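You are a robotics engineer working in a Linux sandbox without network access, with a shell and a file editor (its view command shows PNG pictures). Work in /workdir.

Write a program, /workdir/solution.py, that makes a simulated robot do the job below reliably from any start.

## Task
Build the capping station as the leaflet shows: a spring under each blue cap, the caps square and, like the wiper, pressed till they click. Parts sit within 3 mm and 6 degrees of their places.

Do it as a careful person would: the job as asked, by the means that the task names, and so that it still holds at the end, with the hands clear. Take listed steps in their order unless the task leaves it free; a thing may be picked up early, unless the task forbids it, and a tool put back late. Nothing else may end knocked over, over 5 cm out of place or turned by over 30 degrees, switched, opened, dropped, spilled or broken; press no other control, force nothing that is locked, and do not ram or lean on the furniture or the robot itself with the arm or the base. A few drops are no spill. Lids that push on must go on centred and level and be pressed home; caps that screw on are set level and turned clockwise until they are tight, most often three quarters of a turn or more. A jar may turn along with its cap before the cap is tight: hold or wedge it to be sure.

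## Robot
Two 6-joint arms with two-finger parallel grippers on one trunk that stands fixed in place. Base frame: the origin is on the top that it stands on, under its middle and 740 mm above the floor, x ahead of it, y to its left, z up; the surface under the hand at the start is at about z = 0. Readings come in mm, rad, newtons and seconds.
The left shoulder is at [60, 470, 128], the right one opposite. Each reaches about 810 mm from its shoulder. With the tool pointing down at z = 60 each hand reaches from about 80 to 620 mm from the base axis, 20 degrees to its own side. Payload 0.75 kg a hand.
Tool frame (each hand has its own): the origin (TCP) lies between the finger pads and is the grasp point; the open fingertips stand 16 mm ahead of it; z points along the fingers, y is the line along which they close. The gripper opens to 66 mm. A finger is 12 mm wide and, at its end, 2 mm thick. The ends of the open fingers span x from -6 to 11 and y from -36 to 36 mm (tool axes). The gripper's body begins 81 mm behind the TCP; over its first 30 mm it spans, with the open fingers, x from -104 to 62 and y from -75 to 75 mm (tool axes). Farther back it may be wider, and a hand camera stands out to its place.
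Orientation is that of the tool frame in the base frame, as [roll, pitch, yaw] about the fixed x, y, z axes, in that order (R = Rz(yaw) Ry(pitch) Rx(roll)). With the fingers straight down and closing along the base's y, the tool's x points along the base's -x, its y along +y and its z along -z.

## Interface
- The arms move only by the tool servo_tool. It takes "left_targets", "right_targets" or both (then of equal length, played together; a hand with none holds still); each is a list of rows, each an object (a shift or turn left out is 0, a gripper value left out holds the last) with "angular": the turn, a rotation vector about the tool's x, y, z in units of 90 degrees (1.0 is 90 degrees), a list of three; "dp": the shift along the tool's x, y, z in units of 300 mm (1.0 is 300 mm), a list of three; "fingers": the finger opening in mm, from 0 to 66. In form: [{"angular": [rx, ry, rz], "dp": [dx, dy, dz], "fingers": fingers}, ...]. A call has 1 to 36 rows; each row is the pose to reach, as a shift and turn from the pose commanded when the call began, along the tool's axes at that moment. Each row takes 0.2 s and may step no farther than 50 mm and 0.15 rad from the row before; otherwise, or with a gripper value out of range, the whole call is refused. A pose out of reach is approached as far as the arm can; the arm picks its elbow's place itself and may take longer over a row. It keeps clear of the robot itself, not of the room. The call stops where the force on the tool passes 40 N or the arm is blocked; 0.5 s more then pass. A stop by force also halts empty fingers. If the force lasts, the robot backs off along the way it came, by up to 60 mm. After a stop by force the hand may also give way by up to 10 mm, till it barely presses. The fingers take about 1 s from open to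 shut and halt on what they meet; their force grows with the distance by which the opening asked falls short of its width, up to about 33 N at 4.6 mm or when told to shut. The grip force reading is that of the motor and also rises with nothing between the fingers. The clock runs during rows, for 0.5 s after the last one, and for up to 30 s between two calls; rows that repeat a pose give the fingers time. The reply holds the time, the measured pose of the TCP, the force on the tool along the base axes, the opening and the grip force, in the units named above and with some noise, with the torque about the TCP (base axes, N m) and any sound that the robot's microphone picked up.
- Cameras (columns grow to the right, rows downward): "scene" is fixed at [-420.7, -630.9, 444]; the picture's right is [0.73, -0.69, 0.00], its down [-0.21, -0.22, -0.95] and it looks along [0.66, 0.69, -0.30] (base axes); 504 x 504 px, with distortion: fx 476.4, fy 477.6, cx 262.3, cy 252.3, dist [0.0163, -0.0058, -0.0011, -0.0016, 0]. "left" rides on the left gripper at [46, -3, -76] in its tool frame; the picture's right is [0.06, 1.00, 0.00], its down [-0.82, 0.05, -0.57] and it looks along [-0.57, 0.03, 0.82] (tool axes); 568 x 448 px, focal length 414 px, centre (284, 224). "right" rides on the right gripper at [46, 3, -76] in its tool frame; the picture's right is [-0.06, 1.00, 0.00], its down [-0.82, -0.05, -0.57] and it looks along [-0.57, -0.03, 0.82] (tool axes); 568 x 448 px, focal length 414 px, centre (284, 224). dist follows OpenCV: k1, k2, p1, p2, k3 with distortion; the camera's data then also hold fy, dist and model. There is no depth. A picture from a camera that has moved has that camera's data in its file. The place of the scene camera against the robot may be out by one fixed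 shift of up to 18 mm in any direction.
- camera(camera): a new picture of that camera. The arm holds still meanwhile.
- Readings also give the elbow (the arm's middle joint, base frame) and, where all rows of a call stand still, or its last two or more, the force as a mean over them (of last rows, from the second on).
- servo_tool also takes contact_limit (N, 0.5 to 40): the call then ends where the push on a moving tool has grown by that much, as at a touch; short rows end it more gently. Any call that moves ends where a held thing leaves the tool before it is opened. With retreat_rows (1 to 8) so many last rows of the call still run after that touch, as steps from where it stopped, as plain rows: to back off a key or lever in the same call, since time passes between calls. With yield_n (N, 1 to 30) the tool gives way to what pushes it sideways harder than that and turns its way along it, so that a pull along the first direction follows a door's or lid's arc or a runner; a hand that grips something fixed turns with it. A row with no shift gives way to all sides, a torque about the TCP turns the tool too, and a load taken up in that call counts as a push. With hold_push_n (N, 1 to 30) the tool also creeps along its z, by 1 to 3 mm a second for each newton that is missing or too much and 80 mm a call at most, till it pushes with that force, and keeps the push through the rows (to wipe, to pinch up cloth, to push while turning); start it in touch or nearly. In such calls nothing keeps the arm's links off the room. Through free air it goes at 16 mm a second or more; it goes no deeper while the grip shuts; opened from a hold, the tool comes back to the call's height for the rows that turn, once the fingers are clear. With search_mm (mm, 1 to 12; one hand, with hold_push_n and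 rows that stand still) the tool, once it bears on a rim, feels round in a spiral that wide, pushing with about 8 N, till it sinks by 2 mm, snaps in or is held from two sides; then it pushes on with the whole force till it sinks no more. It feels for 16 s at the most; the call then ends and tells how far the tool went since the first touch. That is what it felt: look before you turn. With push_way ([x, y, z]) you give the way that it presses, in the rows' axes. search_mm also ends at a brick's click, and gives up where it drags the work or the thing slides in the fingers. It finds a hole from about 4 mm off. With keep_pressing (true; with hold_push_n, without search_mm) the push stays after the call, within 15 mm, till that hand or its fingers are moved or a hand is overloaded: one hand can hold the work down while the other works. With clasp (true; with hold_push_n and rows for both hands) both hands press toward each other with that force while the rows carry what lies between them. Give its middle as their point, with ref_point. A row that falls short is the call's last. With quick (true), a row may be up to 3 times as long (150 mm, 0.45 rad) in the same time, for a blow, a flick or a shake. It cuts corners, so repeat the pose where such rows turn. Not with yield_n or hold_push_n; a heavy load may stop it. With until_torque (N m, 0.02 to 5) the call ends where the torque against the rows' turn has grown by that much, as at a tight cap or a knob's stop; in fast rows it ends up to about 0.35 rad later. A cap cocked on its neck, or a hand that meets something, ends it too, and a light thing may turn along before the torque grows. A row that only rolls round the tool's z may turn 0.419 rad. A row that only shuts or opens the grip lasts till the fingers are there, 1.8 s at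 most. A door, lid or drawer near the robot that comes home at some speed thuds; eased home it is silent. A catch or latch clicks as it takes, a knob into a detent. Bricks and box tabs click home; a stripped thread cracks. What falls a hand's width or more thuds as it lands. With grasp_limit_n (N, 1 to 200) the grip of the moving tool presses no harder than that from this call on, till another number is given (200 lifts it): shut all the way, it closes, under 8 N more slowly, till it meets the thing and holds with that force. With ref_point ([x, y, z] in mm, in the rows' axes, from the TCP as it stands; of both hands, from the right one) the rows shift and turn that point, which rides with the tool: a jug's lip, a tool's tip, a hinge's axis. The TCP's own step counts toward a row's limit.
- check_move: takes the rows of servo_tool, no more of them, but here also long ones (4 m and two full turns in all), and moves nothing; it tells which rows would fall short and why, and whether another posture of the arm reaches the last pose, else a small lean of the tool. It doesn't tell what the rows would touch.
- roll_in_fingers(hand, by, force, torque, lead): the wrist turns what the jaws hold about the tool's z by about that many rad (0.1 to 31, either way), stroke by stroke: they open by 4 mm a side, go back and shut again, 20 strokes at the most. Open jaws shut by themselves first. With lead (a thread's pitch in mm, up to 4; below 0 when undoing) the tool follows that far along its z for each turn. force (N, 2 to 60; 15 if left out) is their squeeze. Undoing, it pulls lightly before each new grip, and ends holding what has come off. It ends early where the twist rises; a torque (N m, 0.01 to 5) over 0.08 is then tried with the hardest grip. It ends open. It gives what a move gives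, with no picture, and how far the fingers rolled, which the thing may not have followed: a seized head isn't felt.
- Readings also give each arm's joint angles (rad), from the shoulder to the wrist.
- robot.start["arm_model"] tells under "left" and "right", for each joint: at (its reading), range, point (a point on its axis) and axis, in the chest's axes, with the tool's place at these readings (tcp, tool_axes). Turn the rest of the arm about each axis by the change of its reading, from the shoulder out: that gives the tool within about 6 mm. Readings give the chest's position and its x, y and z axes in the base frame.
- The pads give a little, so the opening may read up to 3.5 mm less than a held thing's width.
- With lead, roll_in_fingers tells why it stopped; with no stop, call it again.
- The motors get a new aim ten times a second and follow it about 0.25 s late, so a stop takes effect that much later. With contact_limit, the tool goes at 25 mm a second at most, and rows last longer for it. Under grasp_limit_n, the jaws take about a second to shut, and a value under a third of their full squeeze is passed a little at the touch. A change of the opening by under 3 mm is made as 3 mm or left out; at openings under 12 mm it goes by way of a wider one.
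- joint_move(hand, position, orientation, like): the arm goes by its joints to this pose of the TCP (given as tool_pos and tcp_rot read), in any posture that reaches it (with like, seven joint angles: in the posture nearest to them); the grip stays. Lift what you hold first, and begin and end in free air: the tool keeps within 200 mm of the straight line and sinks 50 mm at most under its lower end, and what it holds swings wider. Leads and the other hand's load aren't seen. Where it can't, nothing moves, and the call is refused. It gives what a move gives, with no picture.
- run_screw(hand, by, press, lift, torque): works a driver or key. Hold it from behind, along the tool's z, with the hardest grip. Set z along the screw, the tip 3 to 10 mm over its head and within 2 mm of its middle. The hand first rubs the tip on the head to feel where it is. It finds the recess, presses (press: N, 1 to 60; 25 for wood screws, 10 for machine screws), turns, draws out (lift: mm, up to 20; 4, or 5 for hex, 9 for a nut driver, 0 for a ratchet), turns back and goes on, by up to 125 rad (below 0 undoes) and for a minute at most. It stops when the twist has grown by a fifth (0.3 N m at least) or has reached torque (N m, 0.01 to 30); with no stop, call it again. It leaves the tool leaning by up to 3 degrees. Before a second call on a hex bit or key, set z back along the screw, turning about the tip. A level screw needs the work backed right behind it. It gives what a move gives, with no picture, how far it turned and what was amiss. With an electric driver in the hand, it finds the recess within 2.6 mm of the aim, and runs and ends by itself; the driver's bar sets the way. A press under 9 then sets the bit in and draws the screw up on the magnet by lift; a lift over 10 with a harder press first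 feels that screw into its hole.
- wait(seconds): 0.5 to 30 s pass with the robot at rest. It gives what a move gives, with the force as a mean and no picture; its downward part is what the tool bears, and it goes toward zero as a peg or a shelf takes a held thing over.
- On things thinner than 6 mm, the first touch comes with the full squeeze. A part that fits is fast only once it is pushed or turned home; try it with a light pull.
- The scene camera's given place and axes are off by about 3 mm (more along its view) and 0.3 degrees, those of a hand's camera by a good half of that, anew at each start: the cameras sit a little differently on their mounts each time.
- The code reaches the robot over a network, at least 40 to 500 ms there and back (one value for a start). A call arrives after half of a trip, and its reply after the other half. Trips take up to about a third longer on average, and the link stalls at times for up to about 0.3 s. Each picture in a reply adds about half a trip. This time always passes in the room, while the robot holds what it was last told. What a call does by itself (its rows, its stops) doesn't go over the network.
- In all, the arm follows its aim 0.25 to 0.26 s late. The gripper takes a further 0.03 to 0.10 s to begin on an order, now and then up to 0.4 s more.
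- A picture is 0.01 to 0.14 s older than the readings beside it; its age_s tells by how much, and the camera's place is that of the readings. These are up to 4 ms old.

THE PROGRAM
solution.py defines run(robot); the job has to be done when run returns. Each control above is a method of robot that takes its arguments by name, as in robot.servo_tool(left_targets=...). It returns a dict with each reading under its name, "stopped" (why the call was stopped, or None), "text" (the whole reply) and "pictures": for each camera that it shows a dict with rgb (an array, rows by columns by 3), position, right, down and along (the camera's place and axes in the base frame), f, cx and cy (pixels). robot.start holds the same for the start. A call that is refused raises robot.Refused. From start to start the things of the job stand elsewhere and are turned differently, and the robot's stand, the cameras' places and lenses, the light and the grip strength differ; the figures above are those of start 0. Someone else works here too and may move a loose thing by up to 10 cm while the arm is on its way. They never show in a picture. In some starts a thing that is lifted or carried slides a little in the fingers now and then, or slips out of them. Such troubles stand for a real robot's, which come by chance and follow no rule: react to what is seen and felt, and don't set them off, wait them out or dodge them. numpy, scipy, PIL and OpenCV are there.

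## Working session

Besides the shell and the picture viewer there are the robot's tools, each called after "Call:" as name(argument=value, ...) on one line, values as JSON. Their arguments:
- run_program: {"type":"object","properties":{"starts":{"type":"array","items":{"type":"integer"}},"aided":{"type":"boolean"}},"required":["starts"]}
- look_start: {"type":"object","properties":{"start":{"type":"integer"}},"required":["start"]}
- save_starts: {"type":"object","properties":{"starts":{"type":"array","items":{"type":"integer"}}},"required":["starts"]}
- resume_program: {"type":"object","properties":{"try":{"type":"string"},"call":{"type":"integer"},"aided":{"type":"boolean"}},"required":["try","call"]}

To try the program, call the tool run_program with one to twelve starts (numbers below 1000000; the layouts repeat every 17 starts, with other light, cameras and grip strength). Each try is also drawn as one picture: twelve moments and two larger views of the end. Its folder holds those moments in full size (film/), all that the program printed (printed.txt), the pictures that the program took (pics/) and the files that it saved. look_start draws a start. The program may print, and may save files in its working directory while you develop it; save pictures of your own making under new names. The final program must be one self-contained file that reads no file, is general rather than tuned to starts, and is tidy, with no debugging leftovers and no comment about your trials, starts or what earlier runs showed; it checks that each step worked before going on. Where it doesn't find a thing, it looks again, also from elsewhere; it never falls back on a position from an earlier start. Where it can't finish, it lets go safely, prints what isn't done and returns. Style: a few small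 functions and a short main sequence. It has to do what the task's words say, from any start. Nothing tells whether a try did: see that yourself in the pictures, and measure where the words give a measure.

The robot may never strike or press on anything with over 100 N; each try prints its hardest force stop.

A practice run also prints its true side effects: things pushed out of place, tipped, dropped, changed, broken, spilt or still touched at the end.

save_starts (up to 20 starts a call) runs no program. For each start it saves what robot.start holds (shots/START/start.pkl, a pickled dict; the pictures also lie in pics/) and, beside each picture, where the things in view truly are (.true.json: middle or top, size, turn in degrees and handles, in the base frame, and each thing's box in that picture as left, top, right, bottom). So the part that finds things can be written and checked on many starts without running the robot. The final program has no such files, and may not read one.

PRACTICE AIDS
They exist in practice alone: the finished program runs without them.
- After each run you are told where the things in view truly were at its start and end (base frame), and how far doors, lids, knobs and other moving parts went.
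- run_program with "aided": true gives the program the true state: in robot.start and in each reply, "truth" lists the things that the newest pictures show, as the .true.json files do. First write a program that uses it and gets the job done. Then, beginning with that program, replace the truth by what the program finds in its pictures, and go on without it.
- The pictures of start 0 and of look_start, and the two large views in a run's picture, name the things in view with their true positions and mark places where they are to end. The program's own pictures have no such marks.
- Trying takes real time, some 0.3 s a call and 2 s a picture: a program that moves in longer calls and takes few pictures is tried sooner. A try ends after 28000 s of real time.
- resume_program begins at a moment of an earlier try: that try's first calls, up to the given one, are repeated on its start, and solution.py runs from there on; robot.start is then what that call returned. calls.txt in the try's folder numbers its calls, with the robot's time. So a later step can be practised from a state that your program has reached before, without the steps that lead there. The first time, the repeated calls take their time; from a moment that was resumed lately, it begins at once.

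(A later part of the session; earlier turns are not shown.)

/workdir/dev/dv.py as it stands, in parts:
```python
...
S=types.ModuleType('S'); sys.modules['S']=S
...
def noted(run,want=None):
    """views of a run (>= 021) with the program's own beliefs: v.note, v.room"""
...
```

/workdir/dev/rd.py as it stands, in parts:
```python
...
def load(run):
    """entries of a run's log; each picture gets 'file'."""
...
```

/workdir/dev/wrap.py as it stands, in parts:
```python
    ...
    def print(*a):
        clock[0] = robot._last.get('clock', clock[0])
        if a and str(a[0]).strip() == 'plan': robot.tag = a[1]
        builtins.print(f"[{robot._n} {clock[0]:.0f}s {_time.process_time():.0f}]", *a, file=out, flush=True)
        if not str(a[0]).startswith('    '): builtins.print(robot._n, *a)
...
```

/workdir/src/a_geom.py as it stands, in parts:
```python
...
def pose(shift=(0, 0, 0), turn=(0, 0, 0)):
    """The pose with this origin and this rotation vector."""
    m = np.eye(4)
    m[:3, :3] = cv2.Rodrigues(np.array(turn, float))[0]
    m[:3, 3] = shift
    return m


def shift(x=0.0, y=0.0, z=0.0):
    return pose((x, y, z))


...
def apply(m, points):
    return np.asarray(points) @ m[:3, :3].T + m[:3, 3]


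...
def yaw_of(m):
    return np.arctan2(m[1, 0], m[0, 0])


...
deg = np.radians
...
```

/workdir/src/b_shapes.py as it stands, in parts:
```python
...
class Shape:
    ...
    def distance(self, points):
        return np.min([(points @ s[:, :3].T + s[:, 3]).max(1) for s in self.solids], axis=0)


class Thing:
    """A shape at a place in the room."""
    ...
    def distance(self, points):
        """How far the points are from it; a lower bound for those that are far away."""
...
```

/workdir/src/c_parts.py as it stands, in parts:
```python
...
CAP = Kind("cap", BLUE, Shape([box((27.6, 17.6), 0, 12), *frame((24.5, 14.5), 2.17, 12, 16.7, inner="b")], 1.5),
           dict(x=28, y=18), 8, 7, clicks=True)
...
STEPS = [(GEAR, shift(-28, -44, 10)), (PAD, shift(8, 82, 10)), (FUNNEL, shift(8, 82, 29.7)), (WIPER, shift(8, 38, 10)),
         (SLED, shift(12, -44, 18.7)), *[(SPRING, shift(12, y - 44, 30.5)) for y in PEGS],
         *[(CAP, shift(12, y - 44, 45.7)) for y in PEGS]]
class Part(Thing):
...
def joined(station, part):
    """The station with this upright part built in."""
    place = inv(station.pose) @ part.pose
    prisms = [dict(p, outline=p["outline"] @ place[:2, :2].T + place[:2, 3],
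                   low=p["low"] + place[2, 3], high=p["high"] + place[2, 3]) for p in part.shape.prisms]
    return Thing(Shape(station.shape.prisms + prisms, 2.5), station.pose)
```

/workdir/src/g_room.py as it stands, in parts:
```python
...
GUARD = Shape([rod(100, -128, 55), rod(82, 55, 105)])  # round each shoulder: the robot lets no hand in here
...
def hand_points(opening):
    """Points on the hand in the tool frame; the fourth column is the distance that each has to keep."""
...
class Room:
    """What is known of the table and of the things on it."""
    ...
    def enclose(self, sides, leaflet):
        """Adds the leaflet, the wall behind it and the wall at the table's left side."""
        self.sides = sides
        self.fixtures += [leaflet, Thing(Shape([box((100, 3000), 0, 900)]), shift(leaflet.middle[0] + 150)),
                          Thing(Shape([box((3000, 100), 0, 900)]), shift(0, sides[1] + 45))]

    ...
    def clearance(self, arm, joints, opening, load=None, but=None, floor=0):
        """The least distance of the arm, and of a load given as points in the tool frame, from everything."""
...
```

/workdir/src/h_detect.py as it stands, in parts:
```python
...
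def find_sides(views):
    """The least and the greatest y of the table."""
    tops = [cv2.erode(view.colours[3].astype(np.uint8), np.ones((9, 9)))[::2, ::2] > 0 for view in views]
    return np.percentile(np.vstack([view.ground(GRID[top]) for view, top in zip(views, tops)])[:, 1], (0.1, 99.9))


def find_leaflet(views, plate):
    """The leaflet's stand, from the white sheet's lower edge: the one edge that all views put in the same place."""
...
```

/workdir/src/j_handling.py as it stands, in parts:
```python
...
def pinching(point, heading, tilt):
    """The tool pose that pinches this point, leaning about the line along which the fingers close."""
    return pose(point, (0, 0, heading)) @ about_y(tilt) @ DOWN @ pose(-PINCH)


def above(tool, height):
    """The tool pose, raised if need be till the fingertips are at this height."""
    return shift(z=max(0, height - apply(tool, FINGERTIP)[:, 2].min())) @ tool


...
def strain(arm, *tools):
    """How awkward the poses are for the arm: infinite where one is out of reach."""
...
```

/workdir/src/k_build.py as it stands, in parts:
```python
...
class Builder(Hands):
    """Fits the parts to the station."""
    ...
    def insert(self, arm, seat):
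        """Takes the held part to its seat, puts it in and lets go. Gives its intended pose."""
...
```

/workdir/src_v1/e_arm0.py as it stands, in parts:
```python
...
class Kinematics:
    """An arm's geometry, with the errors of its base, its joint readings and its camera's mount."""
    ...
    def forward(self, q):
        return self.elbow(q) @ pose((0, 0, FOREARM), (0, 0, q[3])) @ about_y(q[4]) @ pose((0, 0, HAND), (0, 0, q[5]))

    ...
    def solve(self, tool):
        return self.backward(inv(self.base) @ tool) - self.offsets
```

View /workdir/tmp/a.png

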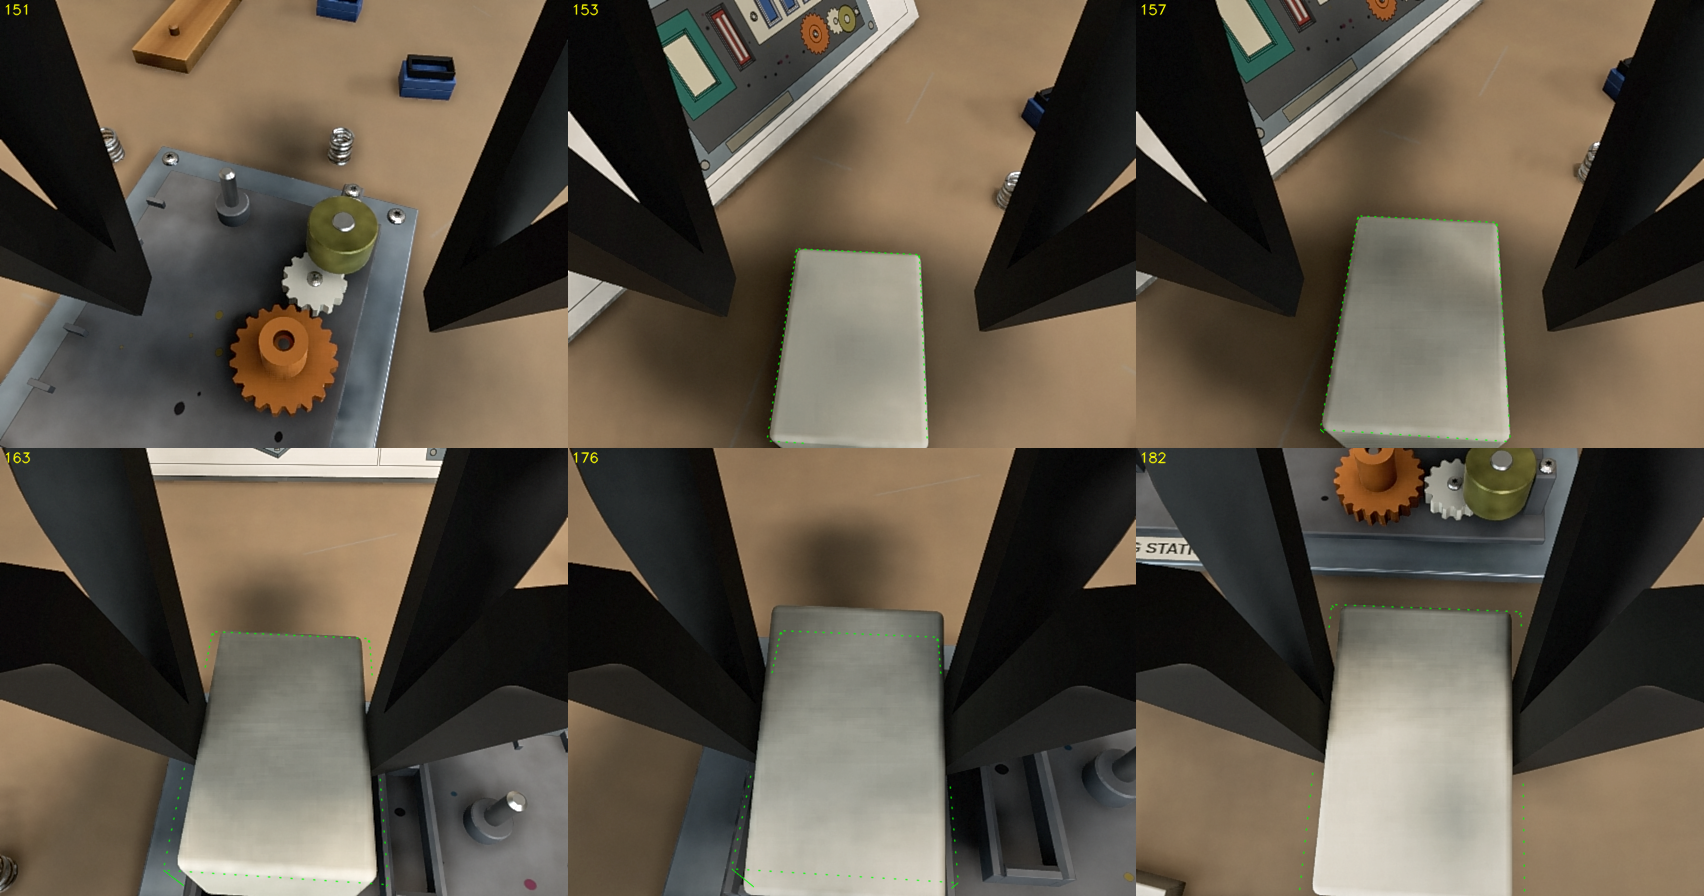

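```bash
cd /workdir; cat > tmp/t59.py <<'E'
import sys,glob,re; sys.path.insert(0,'dev'); import rd, numpy as np
np.set_printoptions(precision=1,suppress=True,linewidth=200)
want=sys.argv[2].split(',')
for d in sorted(glob.glob('runs/'+sys.argv[1])):
    L={e['n']:e for e in rd.load(d) if e['name']!='note'}; kind=None; line=''
    for l in open(d+'/debug.txt'):
        m=re.match(r'\[(\d+) \S+ \d+\]\s+(\w+) (.*)',l)
        if not m: continue
        n,w,rest=int(m.group(1)),m.group(2),m.group(3)
        if w=='plan': kind,_,hand=rest.split()[:3]
        if w=='station':
            if line and k0 in want: print(line)
            line=f'{d[-3:]} {n} {kind:6s}{hand[0]}'; first=True; k0=kind
        if w in('down','stir','press'):
            if first and w=='down': line+=f" base {L[n-2]['rep'][hand+'_wrist_force'][2]:4.1f}"; first=False
            x=[float(v) for v in re.findall(r'-?\d+\.?\d*(?:e-?\d+)?',rest)]
            line+= f" |{x[3]-x[0]:+.1f} {x[4]:.1f}" if w=='down' else f" s({x[3]:.1f} {x[4]:.1f})" if w=='stir' else f" P{x[4]:.0f}"
            if 'True' in rest: line+='*'
    if line and k0 in want: print(line)
E
python tmp/t59.py '024*' gear,pad,funnel,sled,wiper | sort -k3,3 -s
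```

```text
119 236 funnell base  2.0 |-1.4 0.8 |-1.5 0.6 |-2.0 2.0 |+2.6 12.6
120 242 funnell base  2.2 |+0.9 0.6 |+0.5 1.1 |-1.1 1.0 |+3.5 9.7
123 198 funnell base  2.0 |-1.9 1.5 |-2.2 1.3 |-1.5 0.4 |+2.8 10.5
124 260 funnell base  0.7 |-1.1 0.8 |-1.4 0.7 |-0.8 2.2 |+3.5 14.4
125 222 funnell base  0.5 |-0.6 0.7 |-0.1 0.4 |+0.0 1.0 |+2.8 8.6
126 201 funnell base  0.2 |-0.5 1.1 |-0.5 1.9 |-0.9 2.8 |+3.6 9.7
127 198 funnell base  0.6 |-0.7 2.0 |-0.4 2.0 |-0.2 0.6 |+3.2 8.6
129 209 funnell base  1.0 |-0.2 0.8 |-0.7 1.0 |-0.5 0.9 |+2.6 9.4
130 218 funnell base  0.6 |-0.4 1.6 |-0.5 1.4 |-1.2 1.3 |+3.1 10.5
131 181 funnell base  1.3 |-1.3 0.4 |-1.3 0.5 |-1.4 3.5 |+3.2 12.3
119 139 gear  l base  1.7 |-0.4 0.7 |-0.5 1.6 |+0.3 1.0 |+0.1 1.4 |+1.9 7.7
120 189 gear  r base  1.7 |+0.6 1.4 |+0.5 0.8 |+1.1 1.2 |+0.5 1.5 |+1.6 7.2
123 142 gear  r base  1.2 |+0.3 1.7 |-0.7 1.5 |-1.6 1.2 |-0.7 0.8 |+1.9 8.1
124 169 gear  r base  1.0 |+0.0 1.6 |+0.4 1.5 |+0.5 1.4 |+0.4 2.2 |+2.1 3.7
125 168 gear  r base  1.4 |-0.8 1.0 |-0.3 0.3 |-1.2 2.4 |-1.6 0.8 |+2.4 7.5
126 151 gear  r base  0.9 |-0.9 2.0 |-0.3 2.0 |-0.4 1.1 |-1.0 0.7 |+2.7 10.2
127 145 gear  r base  0.1 |-0.3 1.6 |-1.1 0.7 |-0.3 2.1 |+0.7 1.5 |+2.0 8.4
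129 150 gear  r base  1.5 |-0.9 2.4 |-2.0 1.2 |-1.5 1.0 |-2.6 4.3 |+2.3 8.5
130 162 gear  r base  0.8 |+1.1 1.1 |+0.3 2.4 |-0.8 1.3 |-0.5 1.5 |+2.5 9.3
131 132 gear  r base  0.6 |-0.6 0.6 |-1.0 1.6 |+0.1 0.5 |+0.2 1.0 |+2.2 9.8
119 164 pad   l base  1.4 |+2.3 5.3 |+2.0 5.0 |+3.0 7.6 s(6.4 4.8) |+4.7 9.3 s(4.5 6.0) s(2.4 7.2) |+4.0 8.6
119 209 pad   l base  1.2 |+2.6 5.3 s(12.8 0.9) |+0.7 1.7 |+1.0 1.9 |+0.5 1.3 |+2.8 4.8
120 214 pad   l base  1.5 |-0.6 1.3 |+0.2 0.9 |-1.0 0.8 |-0.9 3.7 |+3.5 9.1
123 170 pad   l base  0.7 |-0.3 2.4 |-0.2 1.7 |+0.5 1.4 |-0.4 1.6 |+3.3 10.6
124 197 pad   l base  1.2 |-0.8 1.2 |+0.5 1.1 |-0.6 1.3 |-0.3 1.5 |+2.7 9.8
125 196 pad   l base  1.5 |+0.2 0.2 |-0.0 1.2 |-0.8 1.8 |-0.5 0.0 |+3.1 7.5
126 178 pad   l base  0.8 |-1.7 1.7 |-1.7 0.3 |-1.6 1.3 |-0.6 3.2 |+3.3 10.7
127 172 pad   l base  1.6 |+0.1 0.6 |-0.2 0.8 |+0.3 0.9 |+0.4 1.4 |+2.6 8.9
129 174 pad   l base  1.1 |+2.5 6.1 |+0.2 2.0 |+0.0 2.2 |+1.1 4.4 |+2.8 5.5
130 190 pad   l base  1.7 |+0.6 0.8 |-1.2 1.8 |-0.3 1.2 |+0.1 1.2 |+1.9 5.3
131 158 pad   l base  0.6 |-0.5 2.0 |-0.8 1.3 |-1.0 0.8 |-1.0 1.4 |+2.8 9.8
119 290 sled  r base  0.1 |+2.5 4.9 s(12.3 1.1) |+0.8 1.8 |-0.0 1.5 |-0.6 0.4 |+2.6 7.9
120 291 sled  l base  0.4 |-1.7 0.6 |-3.0 0.3 |-1.5 1.1 |-0.3 0.6 |+2.2 10.3
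123 249 sled  l base  0.7 |+2.4 7.4 |-1.2 0.1 |+0.1 1.3 |+0.5 1.8 |+2.6 8.1
124 305 sled  l base  2.2 |-2.2 2.7 |-0.3 4.9 |+1.5 4.5 |+0.1 4.6 |+4.7 11.2
124 316 sled  l base  2.9 |-1.3 2.9 |+0.6 4.8 |+1.4 4.4 |+0.5 5.4 |+4.6 9.7
124 326 sled  l base  4.0 |+0.3 4.7 |+1.4 4.5 |+0.8 4.1 |+1.8 4.6 |+6.1 10.4 s(2.6 8.9) s(2.6 8.7)
124 387 sled  r base  0.3 |-0.7 1.4 |+0.2 2.0 |+0.7 0.1 |+0.6 0.1 |+3.2 9.2
125 274 sled  l base  1.3 |-0.2 1.3 |-0.1 0.8 |-1.5 0.5 |-0.2 0.9 |+3.1 5.8
126 248 sled  l base  0.2 |-0.9 0.3 |-0.1 0.6 |-0.2 0.8 |-0.4 1.4 |+2.5 9.0
127 261 sled  l base  0.2 |-1.1 0.6 |+0.1 0.9 |-0.1 1.2 |+0.2 0.6 |+2.7 6.6
129 263 sled  l base  1.0 |-0.6 1.1 |-0.1 0.8 |-1.9 0.6 |-0.1 0.1 |+2.6 8.7
130 298 sled  l base  0.7 |-0.3 0.3 |+0.2 0.6 |+0.1 0.8 |+0.7 0.9 |+2.3 8.8
131 229 sled  l base  0.2 |+2.9 4.3 s(11.4 0.1) |-0.4 2.0 |-1.1 0.8 |+0.9 -0.2 |+2.5 8.3
119 261 wiper l base  1.7 |+2.8 9.2 s(1.7 0.8) |-0.6 5.8 |+3.5 10.4 P17*
120 265 wiper l base  1.6 |+2.3 8.1 |-1.5 1.4 |+2.2 9.3 P14*
123 221 wiper l base  1.4 |+0.9 1.7 |+1.1 1.3 |+2.7 8.0 P15*
124 282 wiper l base  0.5 |-2.3 1.8 |-1.2 3.3 |+2.6 11.6 P18*
125 245 wiper l base  0.4 |-0.9 1.1 |-1.2 3.9 |+2.7 8.5 P17*
126 224 wiper l base  1.5 |+3.0 10.6 s(2.5 1.3) |-1.3 1.4 |+2.6 6.4 P14*
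127 224 wiper l base  0.9 |-0.0 0.8 |-0.8 1.2 |+2.9 6.0 P16*
129 236 wiper l base  1.6 |+2.1 6.7 |+6.3 15.8 s(0.9 2.0) |+1.8 0.8 P15 P17*
130 271 wiper l base  1.7 |+2.6 9.7 s(4.0 1.2) |+0.3 1.1 |+2.2 8.6 P16*
131 203 wiper l base  1.7 |-1.7 1.3 |+0.1 2.0 |+2.5 9.2 P16*
```

```bash
cd /workdir; python tmp/t59.py '024*' spring,cap | sort -k3,3 -s
```

```text
119 420 cap   r base  1.7 |-2.0 1.6 |+3.4 8.2*
119 438 cap   r base  1.5 |-0.3 1.6 |+3.6 9.4*
119 461 cap   r base  1.6 |-0.8 1.2 |+4.4 8.7 P16*
119 486 cap   r base  1.0 |-0.7 2.1 |+3.6 11.0*
120 428 cap   l base  0.9 |+2.4 3.3 |+3.2 10.1*
120 453 cap   r base  0.1 |+1.8 2.5 |+3.4 9.7*
120 477 cap   r base  1.0 |-1.8 1.2 |+4.1 8.8 P16*
120 500 cap   r base  1.2 |+0.3 1.5 |+3.5 11.2*
123 383 cap   r base  1.1 |+0.0 1.3 |+3.4 11.3*
123 406 cap   r base  0.7 |-1.0 1.0 |+3.6 7.5 P15*
123 427 cap   r base  1.3 |-1.2 1.0 |+3.5 10.0 P17*
123 481 cap   r base  2.7 |+0.5 1.4 |+3.8 9.4 P15*
124 575 cap   l base  1.7 |-0.3 1.3 |+3.0 9.4*
124 599 cap   r base  1.1 |-1.1 1.6 |+3.9 9.7*
124 619 cap   r base  1.9 |-0.6 2.5 |+4.1 9.6*
124 642 cap   r base  2.1 |+0.5 0.9 |+4.0 9.1 P15*
125 460 cap   r base  1.3 |-0.7 1.2 |+3.8 9.4*
125 483 cap   r base  1.8 |+0.5 1.4 |+4.4 10.7 P15*
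125 509 cap   r base  0.6 |-1.3 1.7 |+3.2 9.2*
125 556 cap   r base  1.0 |+0.3 1.0 |+3.6 10.7*
126 378 cap   l base  1.8 |-0.6 -0.5 |+2.3 10.3*
126 402 cap   r base  1.5 |-1.5 1.6 |+3.2 12.6*
126 424 cap   r base  0.6 |-0.1 1.5 |+4.1 9.1*
126 445 cap   r base  0.9 |+0.4 0.9 |+2.9 10.4*
127 402 cap   r base  0.4 |-1.4 3.7 |+4.0 11.1*
127 424 cap   r base  0.8 |+0.8 1.4 |+3.7 10.5*
127 446 cap   r base  1.2 |+0.3 0.9 |+4.5 8.7 P16*
129 486 cap   l base  2.0 |-0.7 1.6 |+2.7 8.6*
129 509 cap   r base  1.3 |+1.5 0.7 |+4.7 8.1 P16*
129 537 cap   r base  0.6 |-1.4 4.9 |+4.2 8.9*
129 559 cap   r base  1.1 |+1.0 0.8 |+4.4 8.1 P14*
130 443 cap   r base  1.2 |+1.2 0.9 |+3.4 9.7*
130 468 cap   r base  1.2 |-1.2 0.7 |+2.8 9.9*
130 488 cap   r base  1.7 |-1.5 5.8 |+4.6 10.1 P18*
130 515 cap   r base  1.0 |-0.4 -0.1 |+4.8 8.3 P15*
131 361 cap   l base  2.2 |-0.4 0.7 |+4.4 10.6 P16*
131 386 cap   r base  0.7 |+2.4 0.7 |+3.6 5.2 P14*
131 433 cap   r base  1.9 |+0.2 1.7 |+3.0 8.5*
131 456 cap   r base  1.3 |+0.2 0.6 |+4.4 10.7*
119 316 springl base  1.3 |-1.0 1.7 |-0.4 1.9 |-1.9 1.0 |-0.3 1.5 |-0.3 4.5 |+3.0 9.7
124 418 springl base  0.8 |+1.4 2.2 |+1.2 0.6 |+0.5 2.1 |+0.5 1.1 |+0.4 1.5 |+3.6 6.8
129 286 springl base  1.3 |+0.1 1.3 |-0.2 1.9 |-0.0 0.6 |+0.7 1.2 |+1.1 2.7 |+3.1 8.6
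129 314 springl base  1.6 |-0.5 1.1 |-0.5 0.4 |-0.0 2.0 |-0.8 0.4 |+0.5 5.1 |+3.8 10.4
129 462 springl base  1.5 |-1.1 1.3 |-0.8 1.5 |-0.5 1.4 |-0.1 1.2 |-0.1 4.8 |+3.4 10.9
130 325 springl base  1.5 |-0.1 2.0 |+0.7 2.0 |+0.5 1.4 |+0.5 1.3 |-0.5 5.5 |+3.0 8.7
130 413 springl base  2.9 |-1.2 1.2 |-1.3 0.7 |-2.2 0.4 |+0.3 0.1 |+1.1 5.4 |+4.5 7.2
119 344 springr base  0.9 |-1.2 0.7 |-0.9 1.8 |+0.2 1.3 |-0.9 2.4 |-0.7 5.3 |+2.9 10.9
119 369 springr base  1.4 |-0.4 1.9 |-1.2 0.5 |+0.2 2.1 |+0.6 1.8 |+0.2 1.6 |+2.5 9.5
119 396 springr base  1.8 |+1.2 0.5 |-0.4 1.2 |+0.3 1.3 |+0.8 1.1 |+0.2 1.7 |+2.7 8.5
120 318 springr base  1.3 |+3.6 5.0 s(15.4 -0.3) |+1.0 2.1 |-0.3 2.1 |+0.2 0.9 |+1.0 1.6 |+3.8 8.4
120 349 springr base  0.8 |-1.6 0.6 |-0.4 1.1 |-0.9 0.8 |-0.8 1.6 |+0.3 7.5 |+3.8 11.0
120 374 springr base  1.1 |+0.3 1.3 |-0.1 1.8 |+0.0 1.6 |-0.7 1.0 |+0.9 6.6 |+4.4 11.8
120 403 springr base  1.0 |-0.1 1.1 |+0.7 1.4 |-0.2 1.0 |-1.8 2.6 |+0.9 9.0 |+4.4 12.1
123 276 springr base  1.7 |-0.9 1.3 |-1.7 2.3 |-2.1 1.8 |-1.5 1.9 |+0.0 5.0 |+3.5 10.7
123 302 springr base  0.4 |-0.9 1.7 |-1.2 0.8 |-0.7 1.3 |-0.2 0.5 |-0.5 3.6 |+3.0 7.6
123 329 springr base  1.0 |-0.6 1.3 |-0.6 1.5 |-1.1 1.9 |-0.2 1.0 |+1.8 7.1 |+5.2 11.7
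123 357 springr base  1.2 |+0.7 0.6 |+1.1 1.1 |+0.8 1.5 |-0.9 1.9 |+0.4 1.4 |+3.9 10.5
124 472 springr base  1.1 |-0.6 1.7 |-1.2 0.9 |-0.4 1.0 |-1.4 1.6 |+0.3 6.3 |+3.7 9.5
124 497 springr base  1.5 |+0.1 2.3 |-1.0 1.2 |-1.5 1.4 |-0.3 1.9 |-0.2 3.7 |+3.3 9.3
124 550 springr base  1.1 |-0.9 1.5 |-1.7 1.1 |-2.5 0.9 |-1.5 1.6 |-0.4 4.2 |+3.1 11.0
125 301 springr base  0.6 |-0.1 0.7 |-0.6 1.0 |-0.2 1.1 |-0.1 0.9 |+0.4 1.0 |+2.6 8.3
125 325 springr base  1.1 |-0.5 1.0 |-0.9 1.8 |+0.3 1.9 |+0.2 1.8 |-0.2 3.9 |+3.0 10.8
125 351 springr base  2.0 |+0.9 1.7 |+0.2 1.3 |+0.2 1.1 |+1.0 1.3 |+0.5 0.7 |+2.9 9.1
125 433 springr base  0.5 |+0.6 1.6 |-0.8 1.9 |-0.6 1.8 |+0.3 2.5 |-0.4 4.6 |+3.0 9.4
126 273 springr base  1.8 |-0.8 2.4 |+0.6 1.7 |-1.2 1.7 |-2.3 1.6 |+0.2 6.0 |+3.7 9.4
126 298 springr base  1.8 |-0.9 1.7 |+0.1 1.0 |-0.4 1.8 |-0.6 1.8 |-0.1 6.6 |+3.4 9.3
126 325 springr base  1.4 |-0.0 1.3 |+0.2 0.5 |-0.4 0.8 |+0.4 1.5 |-0.9 4.6 |+2.6 7.6
126 349 springr base  0.4 |+1.1 0.8 |-0.0 0.9 |+0.3 1.3 |+0.4 1.8 |-0.2 5.4 |+3.4 12.9
127 286 springr base  1.1 |+2.4 4.1 |+1.6 1.1 |+1.8 1.1 |+2.3 2.1 |+1.2 1.2 |+3.4 6.4
127 316 springr base  0.8 |+1.4 0.8 |-0.1 0.2 |+1.4 1.2 |+1.5 0.8 |+1.8 2.1 |+3.3 10.5
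127 345 springr base  2.0 |+0.9 1.6 |+0.4 1.5 |+1.3 0.7 |+0.1 1.3 |+0.5 0.7 |+3.3 7.2
127 374 springr base  0.9 |-0.8 1.3 |-0.5 1.6 |+0.1 1.1 |-0.7 1.7 |+0.4 4.0 |+3.8 10.8
129 343 springr base  1.8 |-1.6 1.0 |-0.6 1.0 |-1.5 1.4 |-1.7 0.6 |-0.2 6.7 |+3.2 10.9
130 353 springr base  1.1 |-0.0 2.3 |-0.2 1.3 |-0.7 0.6 |+1.2 2.4 |+0.9 0.8 |+3.5 9.9
130 382 springr base  1.4 |-0.5 0.4 |-0.9 1.3 |-1.9 0.5 |-0.8 0.6 |-0.2 4.7 |+3.3 9.6
131 258 springr base  0.9 |+1.3 0.1 |-5.5 0.2 |-4.9 1.3 |-3.6 3.4 |+0.8 2.5 |+3.9 7.9
131 284 springr base  2.6 |-1.7 1.8 |+0.8 0.9 |-0.4 0.9 |-0.7 1.1 |+0.3 7.2 |+3.7 9.2
131 309 springr base  1.0 |+0.4 1.3 |-0.6 1.4 |-0.1 0.6 |-0.4 1.8 |-0.1 5.0 |+3.4 9.6
131 335 springr base  1.5 |+0.9 1.5 |-1.2 0.6 |-0.0 1.3 |+0.9 1.4 |+0.8 1.5 |+3.1 8.2
```

```bash
cd /workdir; cat >> dev/dv.py <<'E'
def believed(run,n=10**9):
    """a Builder (that cannot move) with the program's beliefs at its last picture before call n"""
    L=rd.load(run); st=L[0]['rep']; c=S.Builder.__new__(S.Builder); c.arms=[S.Kinematics(st,h) for h in('left','right')]; kinds={k.name:k for k in S.KINDS}
    for e in L:
        if e['name']=='note' and e['n']<=n:
            note=e['kw']; [a for a in c.arms if a.hand==note['hand']][0].__dict__.update(note['arm'])
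    V=noted(run,lambda e:e['by']=='sweep' and e['n']<40)
    for v in V: v.arm.__dict__.update({k:getattr([a for a in c.arms if a.hand==v.arm.hand][0],k) for k in('base','offsets','mount','tint')})
    r=c.room=S.Room(c.arms); r.plate=S.Thing(S.PLATE,note['plate']); r.enclose(S.find_sides(V),S.find_leaflet(V,note['plate']))
    for kind,seat in S.STEPS[:note['done']]: r.plate=S.joined(r.plate,S.Part(kind,note['plate']@seat))
    r.parts=[S.Part(kinds[k],m) for k,m in note['parts']]; c.taken=[]; c.strays=[]; c.to_do=list(S.STEPS[note['done']:])
    for a in c.arms: a.joints=S.READY; a.held=None; a.opening=66
    return c
E
cat > tmp/t60.py <<'E'
import sys; sys.path.insert(0,'dev'); from dv import *
c=believed('024_start127'); arm=c.arms[1]; print(arm.offsets)
part=[p for p in c.room.parts if p.kind is CAP and p.middle[2]<20][0]; print(part.pose[:3,3],np.degrees(yaw_of(part.pose)))
middle=apply(part.pose,(0,0,8))
for k in range(4):
  for tilt in (0,15,-15,33,-30,45,-45):
    h=yaw_of(part.pose)+k*np.pi/2; t=above(pinching(middle,h,deg(tilt)),1.5); q=arm.solve(t); P=hand_points(36)
    gs=[(Thing(GUARD,pose(arm.shoulder)).distance(apply(arm.forward(arm.solve(t@shift(z=-b))),P[:,:3]))-P[:,3]).min() for b in(0,45)]
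    print(k,tilt,q,round(strain(arm,t,t@shift(z=-45),shift(z=45)@t),1),np.round(gs,1),round(c.room.clearance(arm,q,36,but=part),1))
E
python tmp/t60.py
```

```text
[-0.    0.    0.   -0.01  0.03 -0.05]
[  79.11 -330.79    8.8 ] 66.973202514346
0 0 [ 1.38 -0.47  2.77  0.01  0.8   0.26] 0.2 [-26.5 -26.7] -26.5
0 15 [ 1.32 -0.23  2.62  0.06  0.97  0.17] 0.0 [-3.5  7.8] -3.5
0 -15 [ 1.51 -0.73  2.92 -0.12  0.66  0.48] 1.8 [-50.8 -54.6] -50.8
0 33 [1.29 0.05 2.45 0.08 1.19 0.12] 0.0 [25.9 43.1] 1.5
0 -30 [ 1.92 -0.99  3.07 -0.52  0.7   1.15] inf [-69.5 -80.4] -69.5
0 45 [1.28 0.22 2.34 0.09 1.33 0.1 ] 0.0 [32.3 54.6] -9.1
0 -45 [-3.13 -0.81  3.18 -0.74  1.22  2.46] inf [-98.1 -88.7] -98.1
1 0 [ 1.41 -0.48  2.78  0.01  0.81 -1.29] 0.4 [-45.6 -44.6] -45.6
1 15 [ 1.75 -0.35  2.73 -0.26  0.89 -0.76] 0.1 [-37.3 -31. ] -37.3
1 -15 [ 1.01 -0.46  2.8   0.35  0.85 -1.92] 0.6 [-44.7 -43.3] -44.7
1 33 [ 2.   -0.1   2.64 -0.41  1.06 -0.4 ] 0.0 [-23.   -2.8] -23.0
1 -30 [ 0.67 -0.29  2.78  0.56  0.97 -2.41] 0.5 [-45.1 -43.5] -45.1
1 45 [ 2.11  0.08  2.57 -0.45  1.17 -0.26] 0.0 [-10.5  15.9] -10.5
1 -45 [ 0.45 -0.05  2.73  0.64  1.1  -2.72] 0.3 [-44.7 -36.9] -44.7
2 0 [ 1.39 -0.5   2.79  0.01  0.81 -2.87] 2.2 [-78.8 -33.7] -78.8
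2 15 [ 1.54 -0.76  2.94 -0.13  0.68 -2.63] 2.2 [-88.5 -69. ] -88.5
2 -15 [ 1.33 -0.25  2.64  0.06  0.98 -2.97] 2.8 [-51.8 -24.6] -51.8
2 33 [ 2.24 -1.04  3.12 -0.65  0.85 -1.64] inf [-87.4 -83.8] -87.4
2 -30 [ 1.3  -0.03  2.49  0.08  1.16 -3.01] inf [-22.7   5.2] -22.7
2 45 [-3.   -0.7   3.19 -0.69  1.19 -0.54] inf [-90.7 -93.9] -90.7
2 -45 [ 1.28  0.19  2.35  0.09  1.34 -3.04] inf [16.3 38.8] 1.5
3 0 [ 1.36 -0.49  2.78  0.02  0.81  1.81] 0.5 [-47.8 -47. ] -47.8
3 15 [ 0.96 -0.45  2.8   0.35  0.84  1.18] 0.6 [-45.7 -44. ] -45.7
3 -15 [ 1.71 -0.37  2.73 -0.27  0.9   2.34] 0.2 [-45.1 -40.4] -45.1
3 33 [ 0.59 -0.22  2.76  0.58  0.99  0.63] 0.2 [-43.6 -41. ] -43.6
3 -30 [ 1.95 -0.17  2.66 -0.4   1.04  2.68] 0.3 [-34.8 -20.2] -34.8
3 45 [ 0.43 -0.02  2.72  0.63  1.09  0.4 ] 0.0 [-43.2 -30.8] -43.2
3 -45 [ 2.09  0.05  2.58 -0.46  1.19  2.87] 1.8 [-20.8   5.6] -20.8
```

```bash
cd /workdir; grep -B9 "inspected cap" runs/024_start127/debug.txt | cut -c1-120 | tail -32
```

```text
[94 0s 38]     is it sled 0 [0. 0. 1.] 0.66 2.29
[94 0s 40]     is it sled 0 [1. 0. 0.] 0.37 0.38
[94 0s 43]     is it sled 0 [0. 1. 0.] 0.21 -0.54
[94 0s 44]     is it sled 0 [0. 0. 1.] 0.32 0.1
[94 0s 44]     inspected sled 0.66 [436.73  45.74  16.95] [-0.  0.  1.] 2
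[99 0s 45]     is it cap 0 [0. 0. 1.] 0.84 2.73
[99 0s 46]     is it cap 0 [1. 0. 0.] 0.48 0.87
[99 0s 46]     is it cap 0 [0. 1. 0.] 0.61 1.39
[99 0s 46]     is it cap 0 [0. 0. 1.] 0.65 1.48
[99 0s 46]     inspected cap 0.84 [ 463.87 -136.97    8.35] [0. 0. 1.] 2
[103 0s 47]     is it cap 0 [0. 0. 1.] 0.88 2.89
[103 0s 48]     is it cap 0 [1. 0. 0.] 0.5 0.93
[103 0s 48]     is it cap 0 [0. 1. 0.] 0.57 1.24
[103 0s 48]     is it cap 0 [0. 0. 1.] 0.55 1.06
[103 0s 48]     inspected cap 0.88 [ 279.55 -177.09    8.35] [-0.  0.  1.] 2
[107 0s 49]     is it cap 0 [0. 0. 1.] 0.72 2.06
[107 0s 50]     is it cap 0 [1. 0. 0.] 0.56 1.09
[107 0s 50]     is it cap 0 [0. 1. 0.] 0.76 2.15
[107 0s 50]     is it cap 0 [0. 0. 1.] 0.71 1.55
[107 0s 50]     inspected cap 0.76 [  86.8  -334.05    8.8 ] [0. 1. 0.] 2
[111 0s 51]     is it cap 0 [0. 0. 1.] 0.94 3.2
[111 0s 52]     is it cap 0 [1. 0. 0.] 0.48 0.83
[111 0s 52]     is it cap 0 [0. 1. 0.] 0.72 1.94
[111 0s 52]     is it cap 0 [0. 0. 1.] 0.92 2.5
[111 0s 52]     inspected cap 0.94 [ 329.55 -450.95    8.35] [-0. -0.  1.] 2
```

```bash
cd /workdir; wc -l src/*.py; cat dev/mk.sh
```

```text
   69 src/a_geom.py
  125 src/b_shapes.py
  104 src/c_parts.py
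  190 src/d_vision.py
   46 src/e_arm0.py
  126 src/e_arm1.py
   62 src/f_calib.py
   91 src/g_room.py
   92 src/h_detect.py
  141 src/i_station0.py
  268 src/j_handling.py
  167 src/k_build.py
 1481 total
#!/bin/bash
# mk.sh files... -> solution.py
cd /workdir; cat "$@" > solution.py; python -m py_compile solution.py && wc -l solution.py
```

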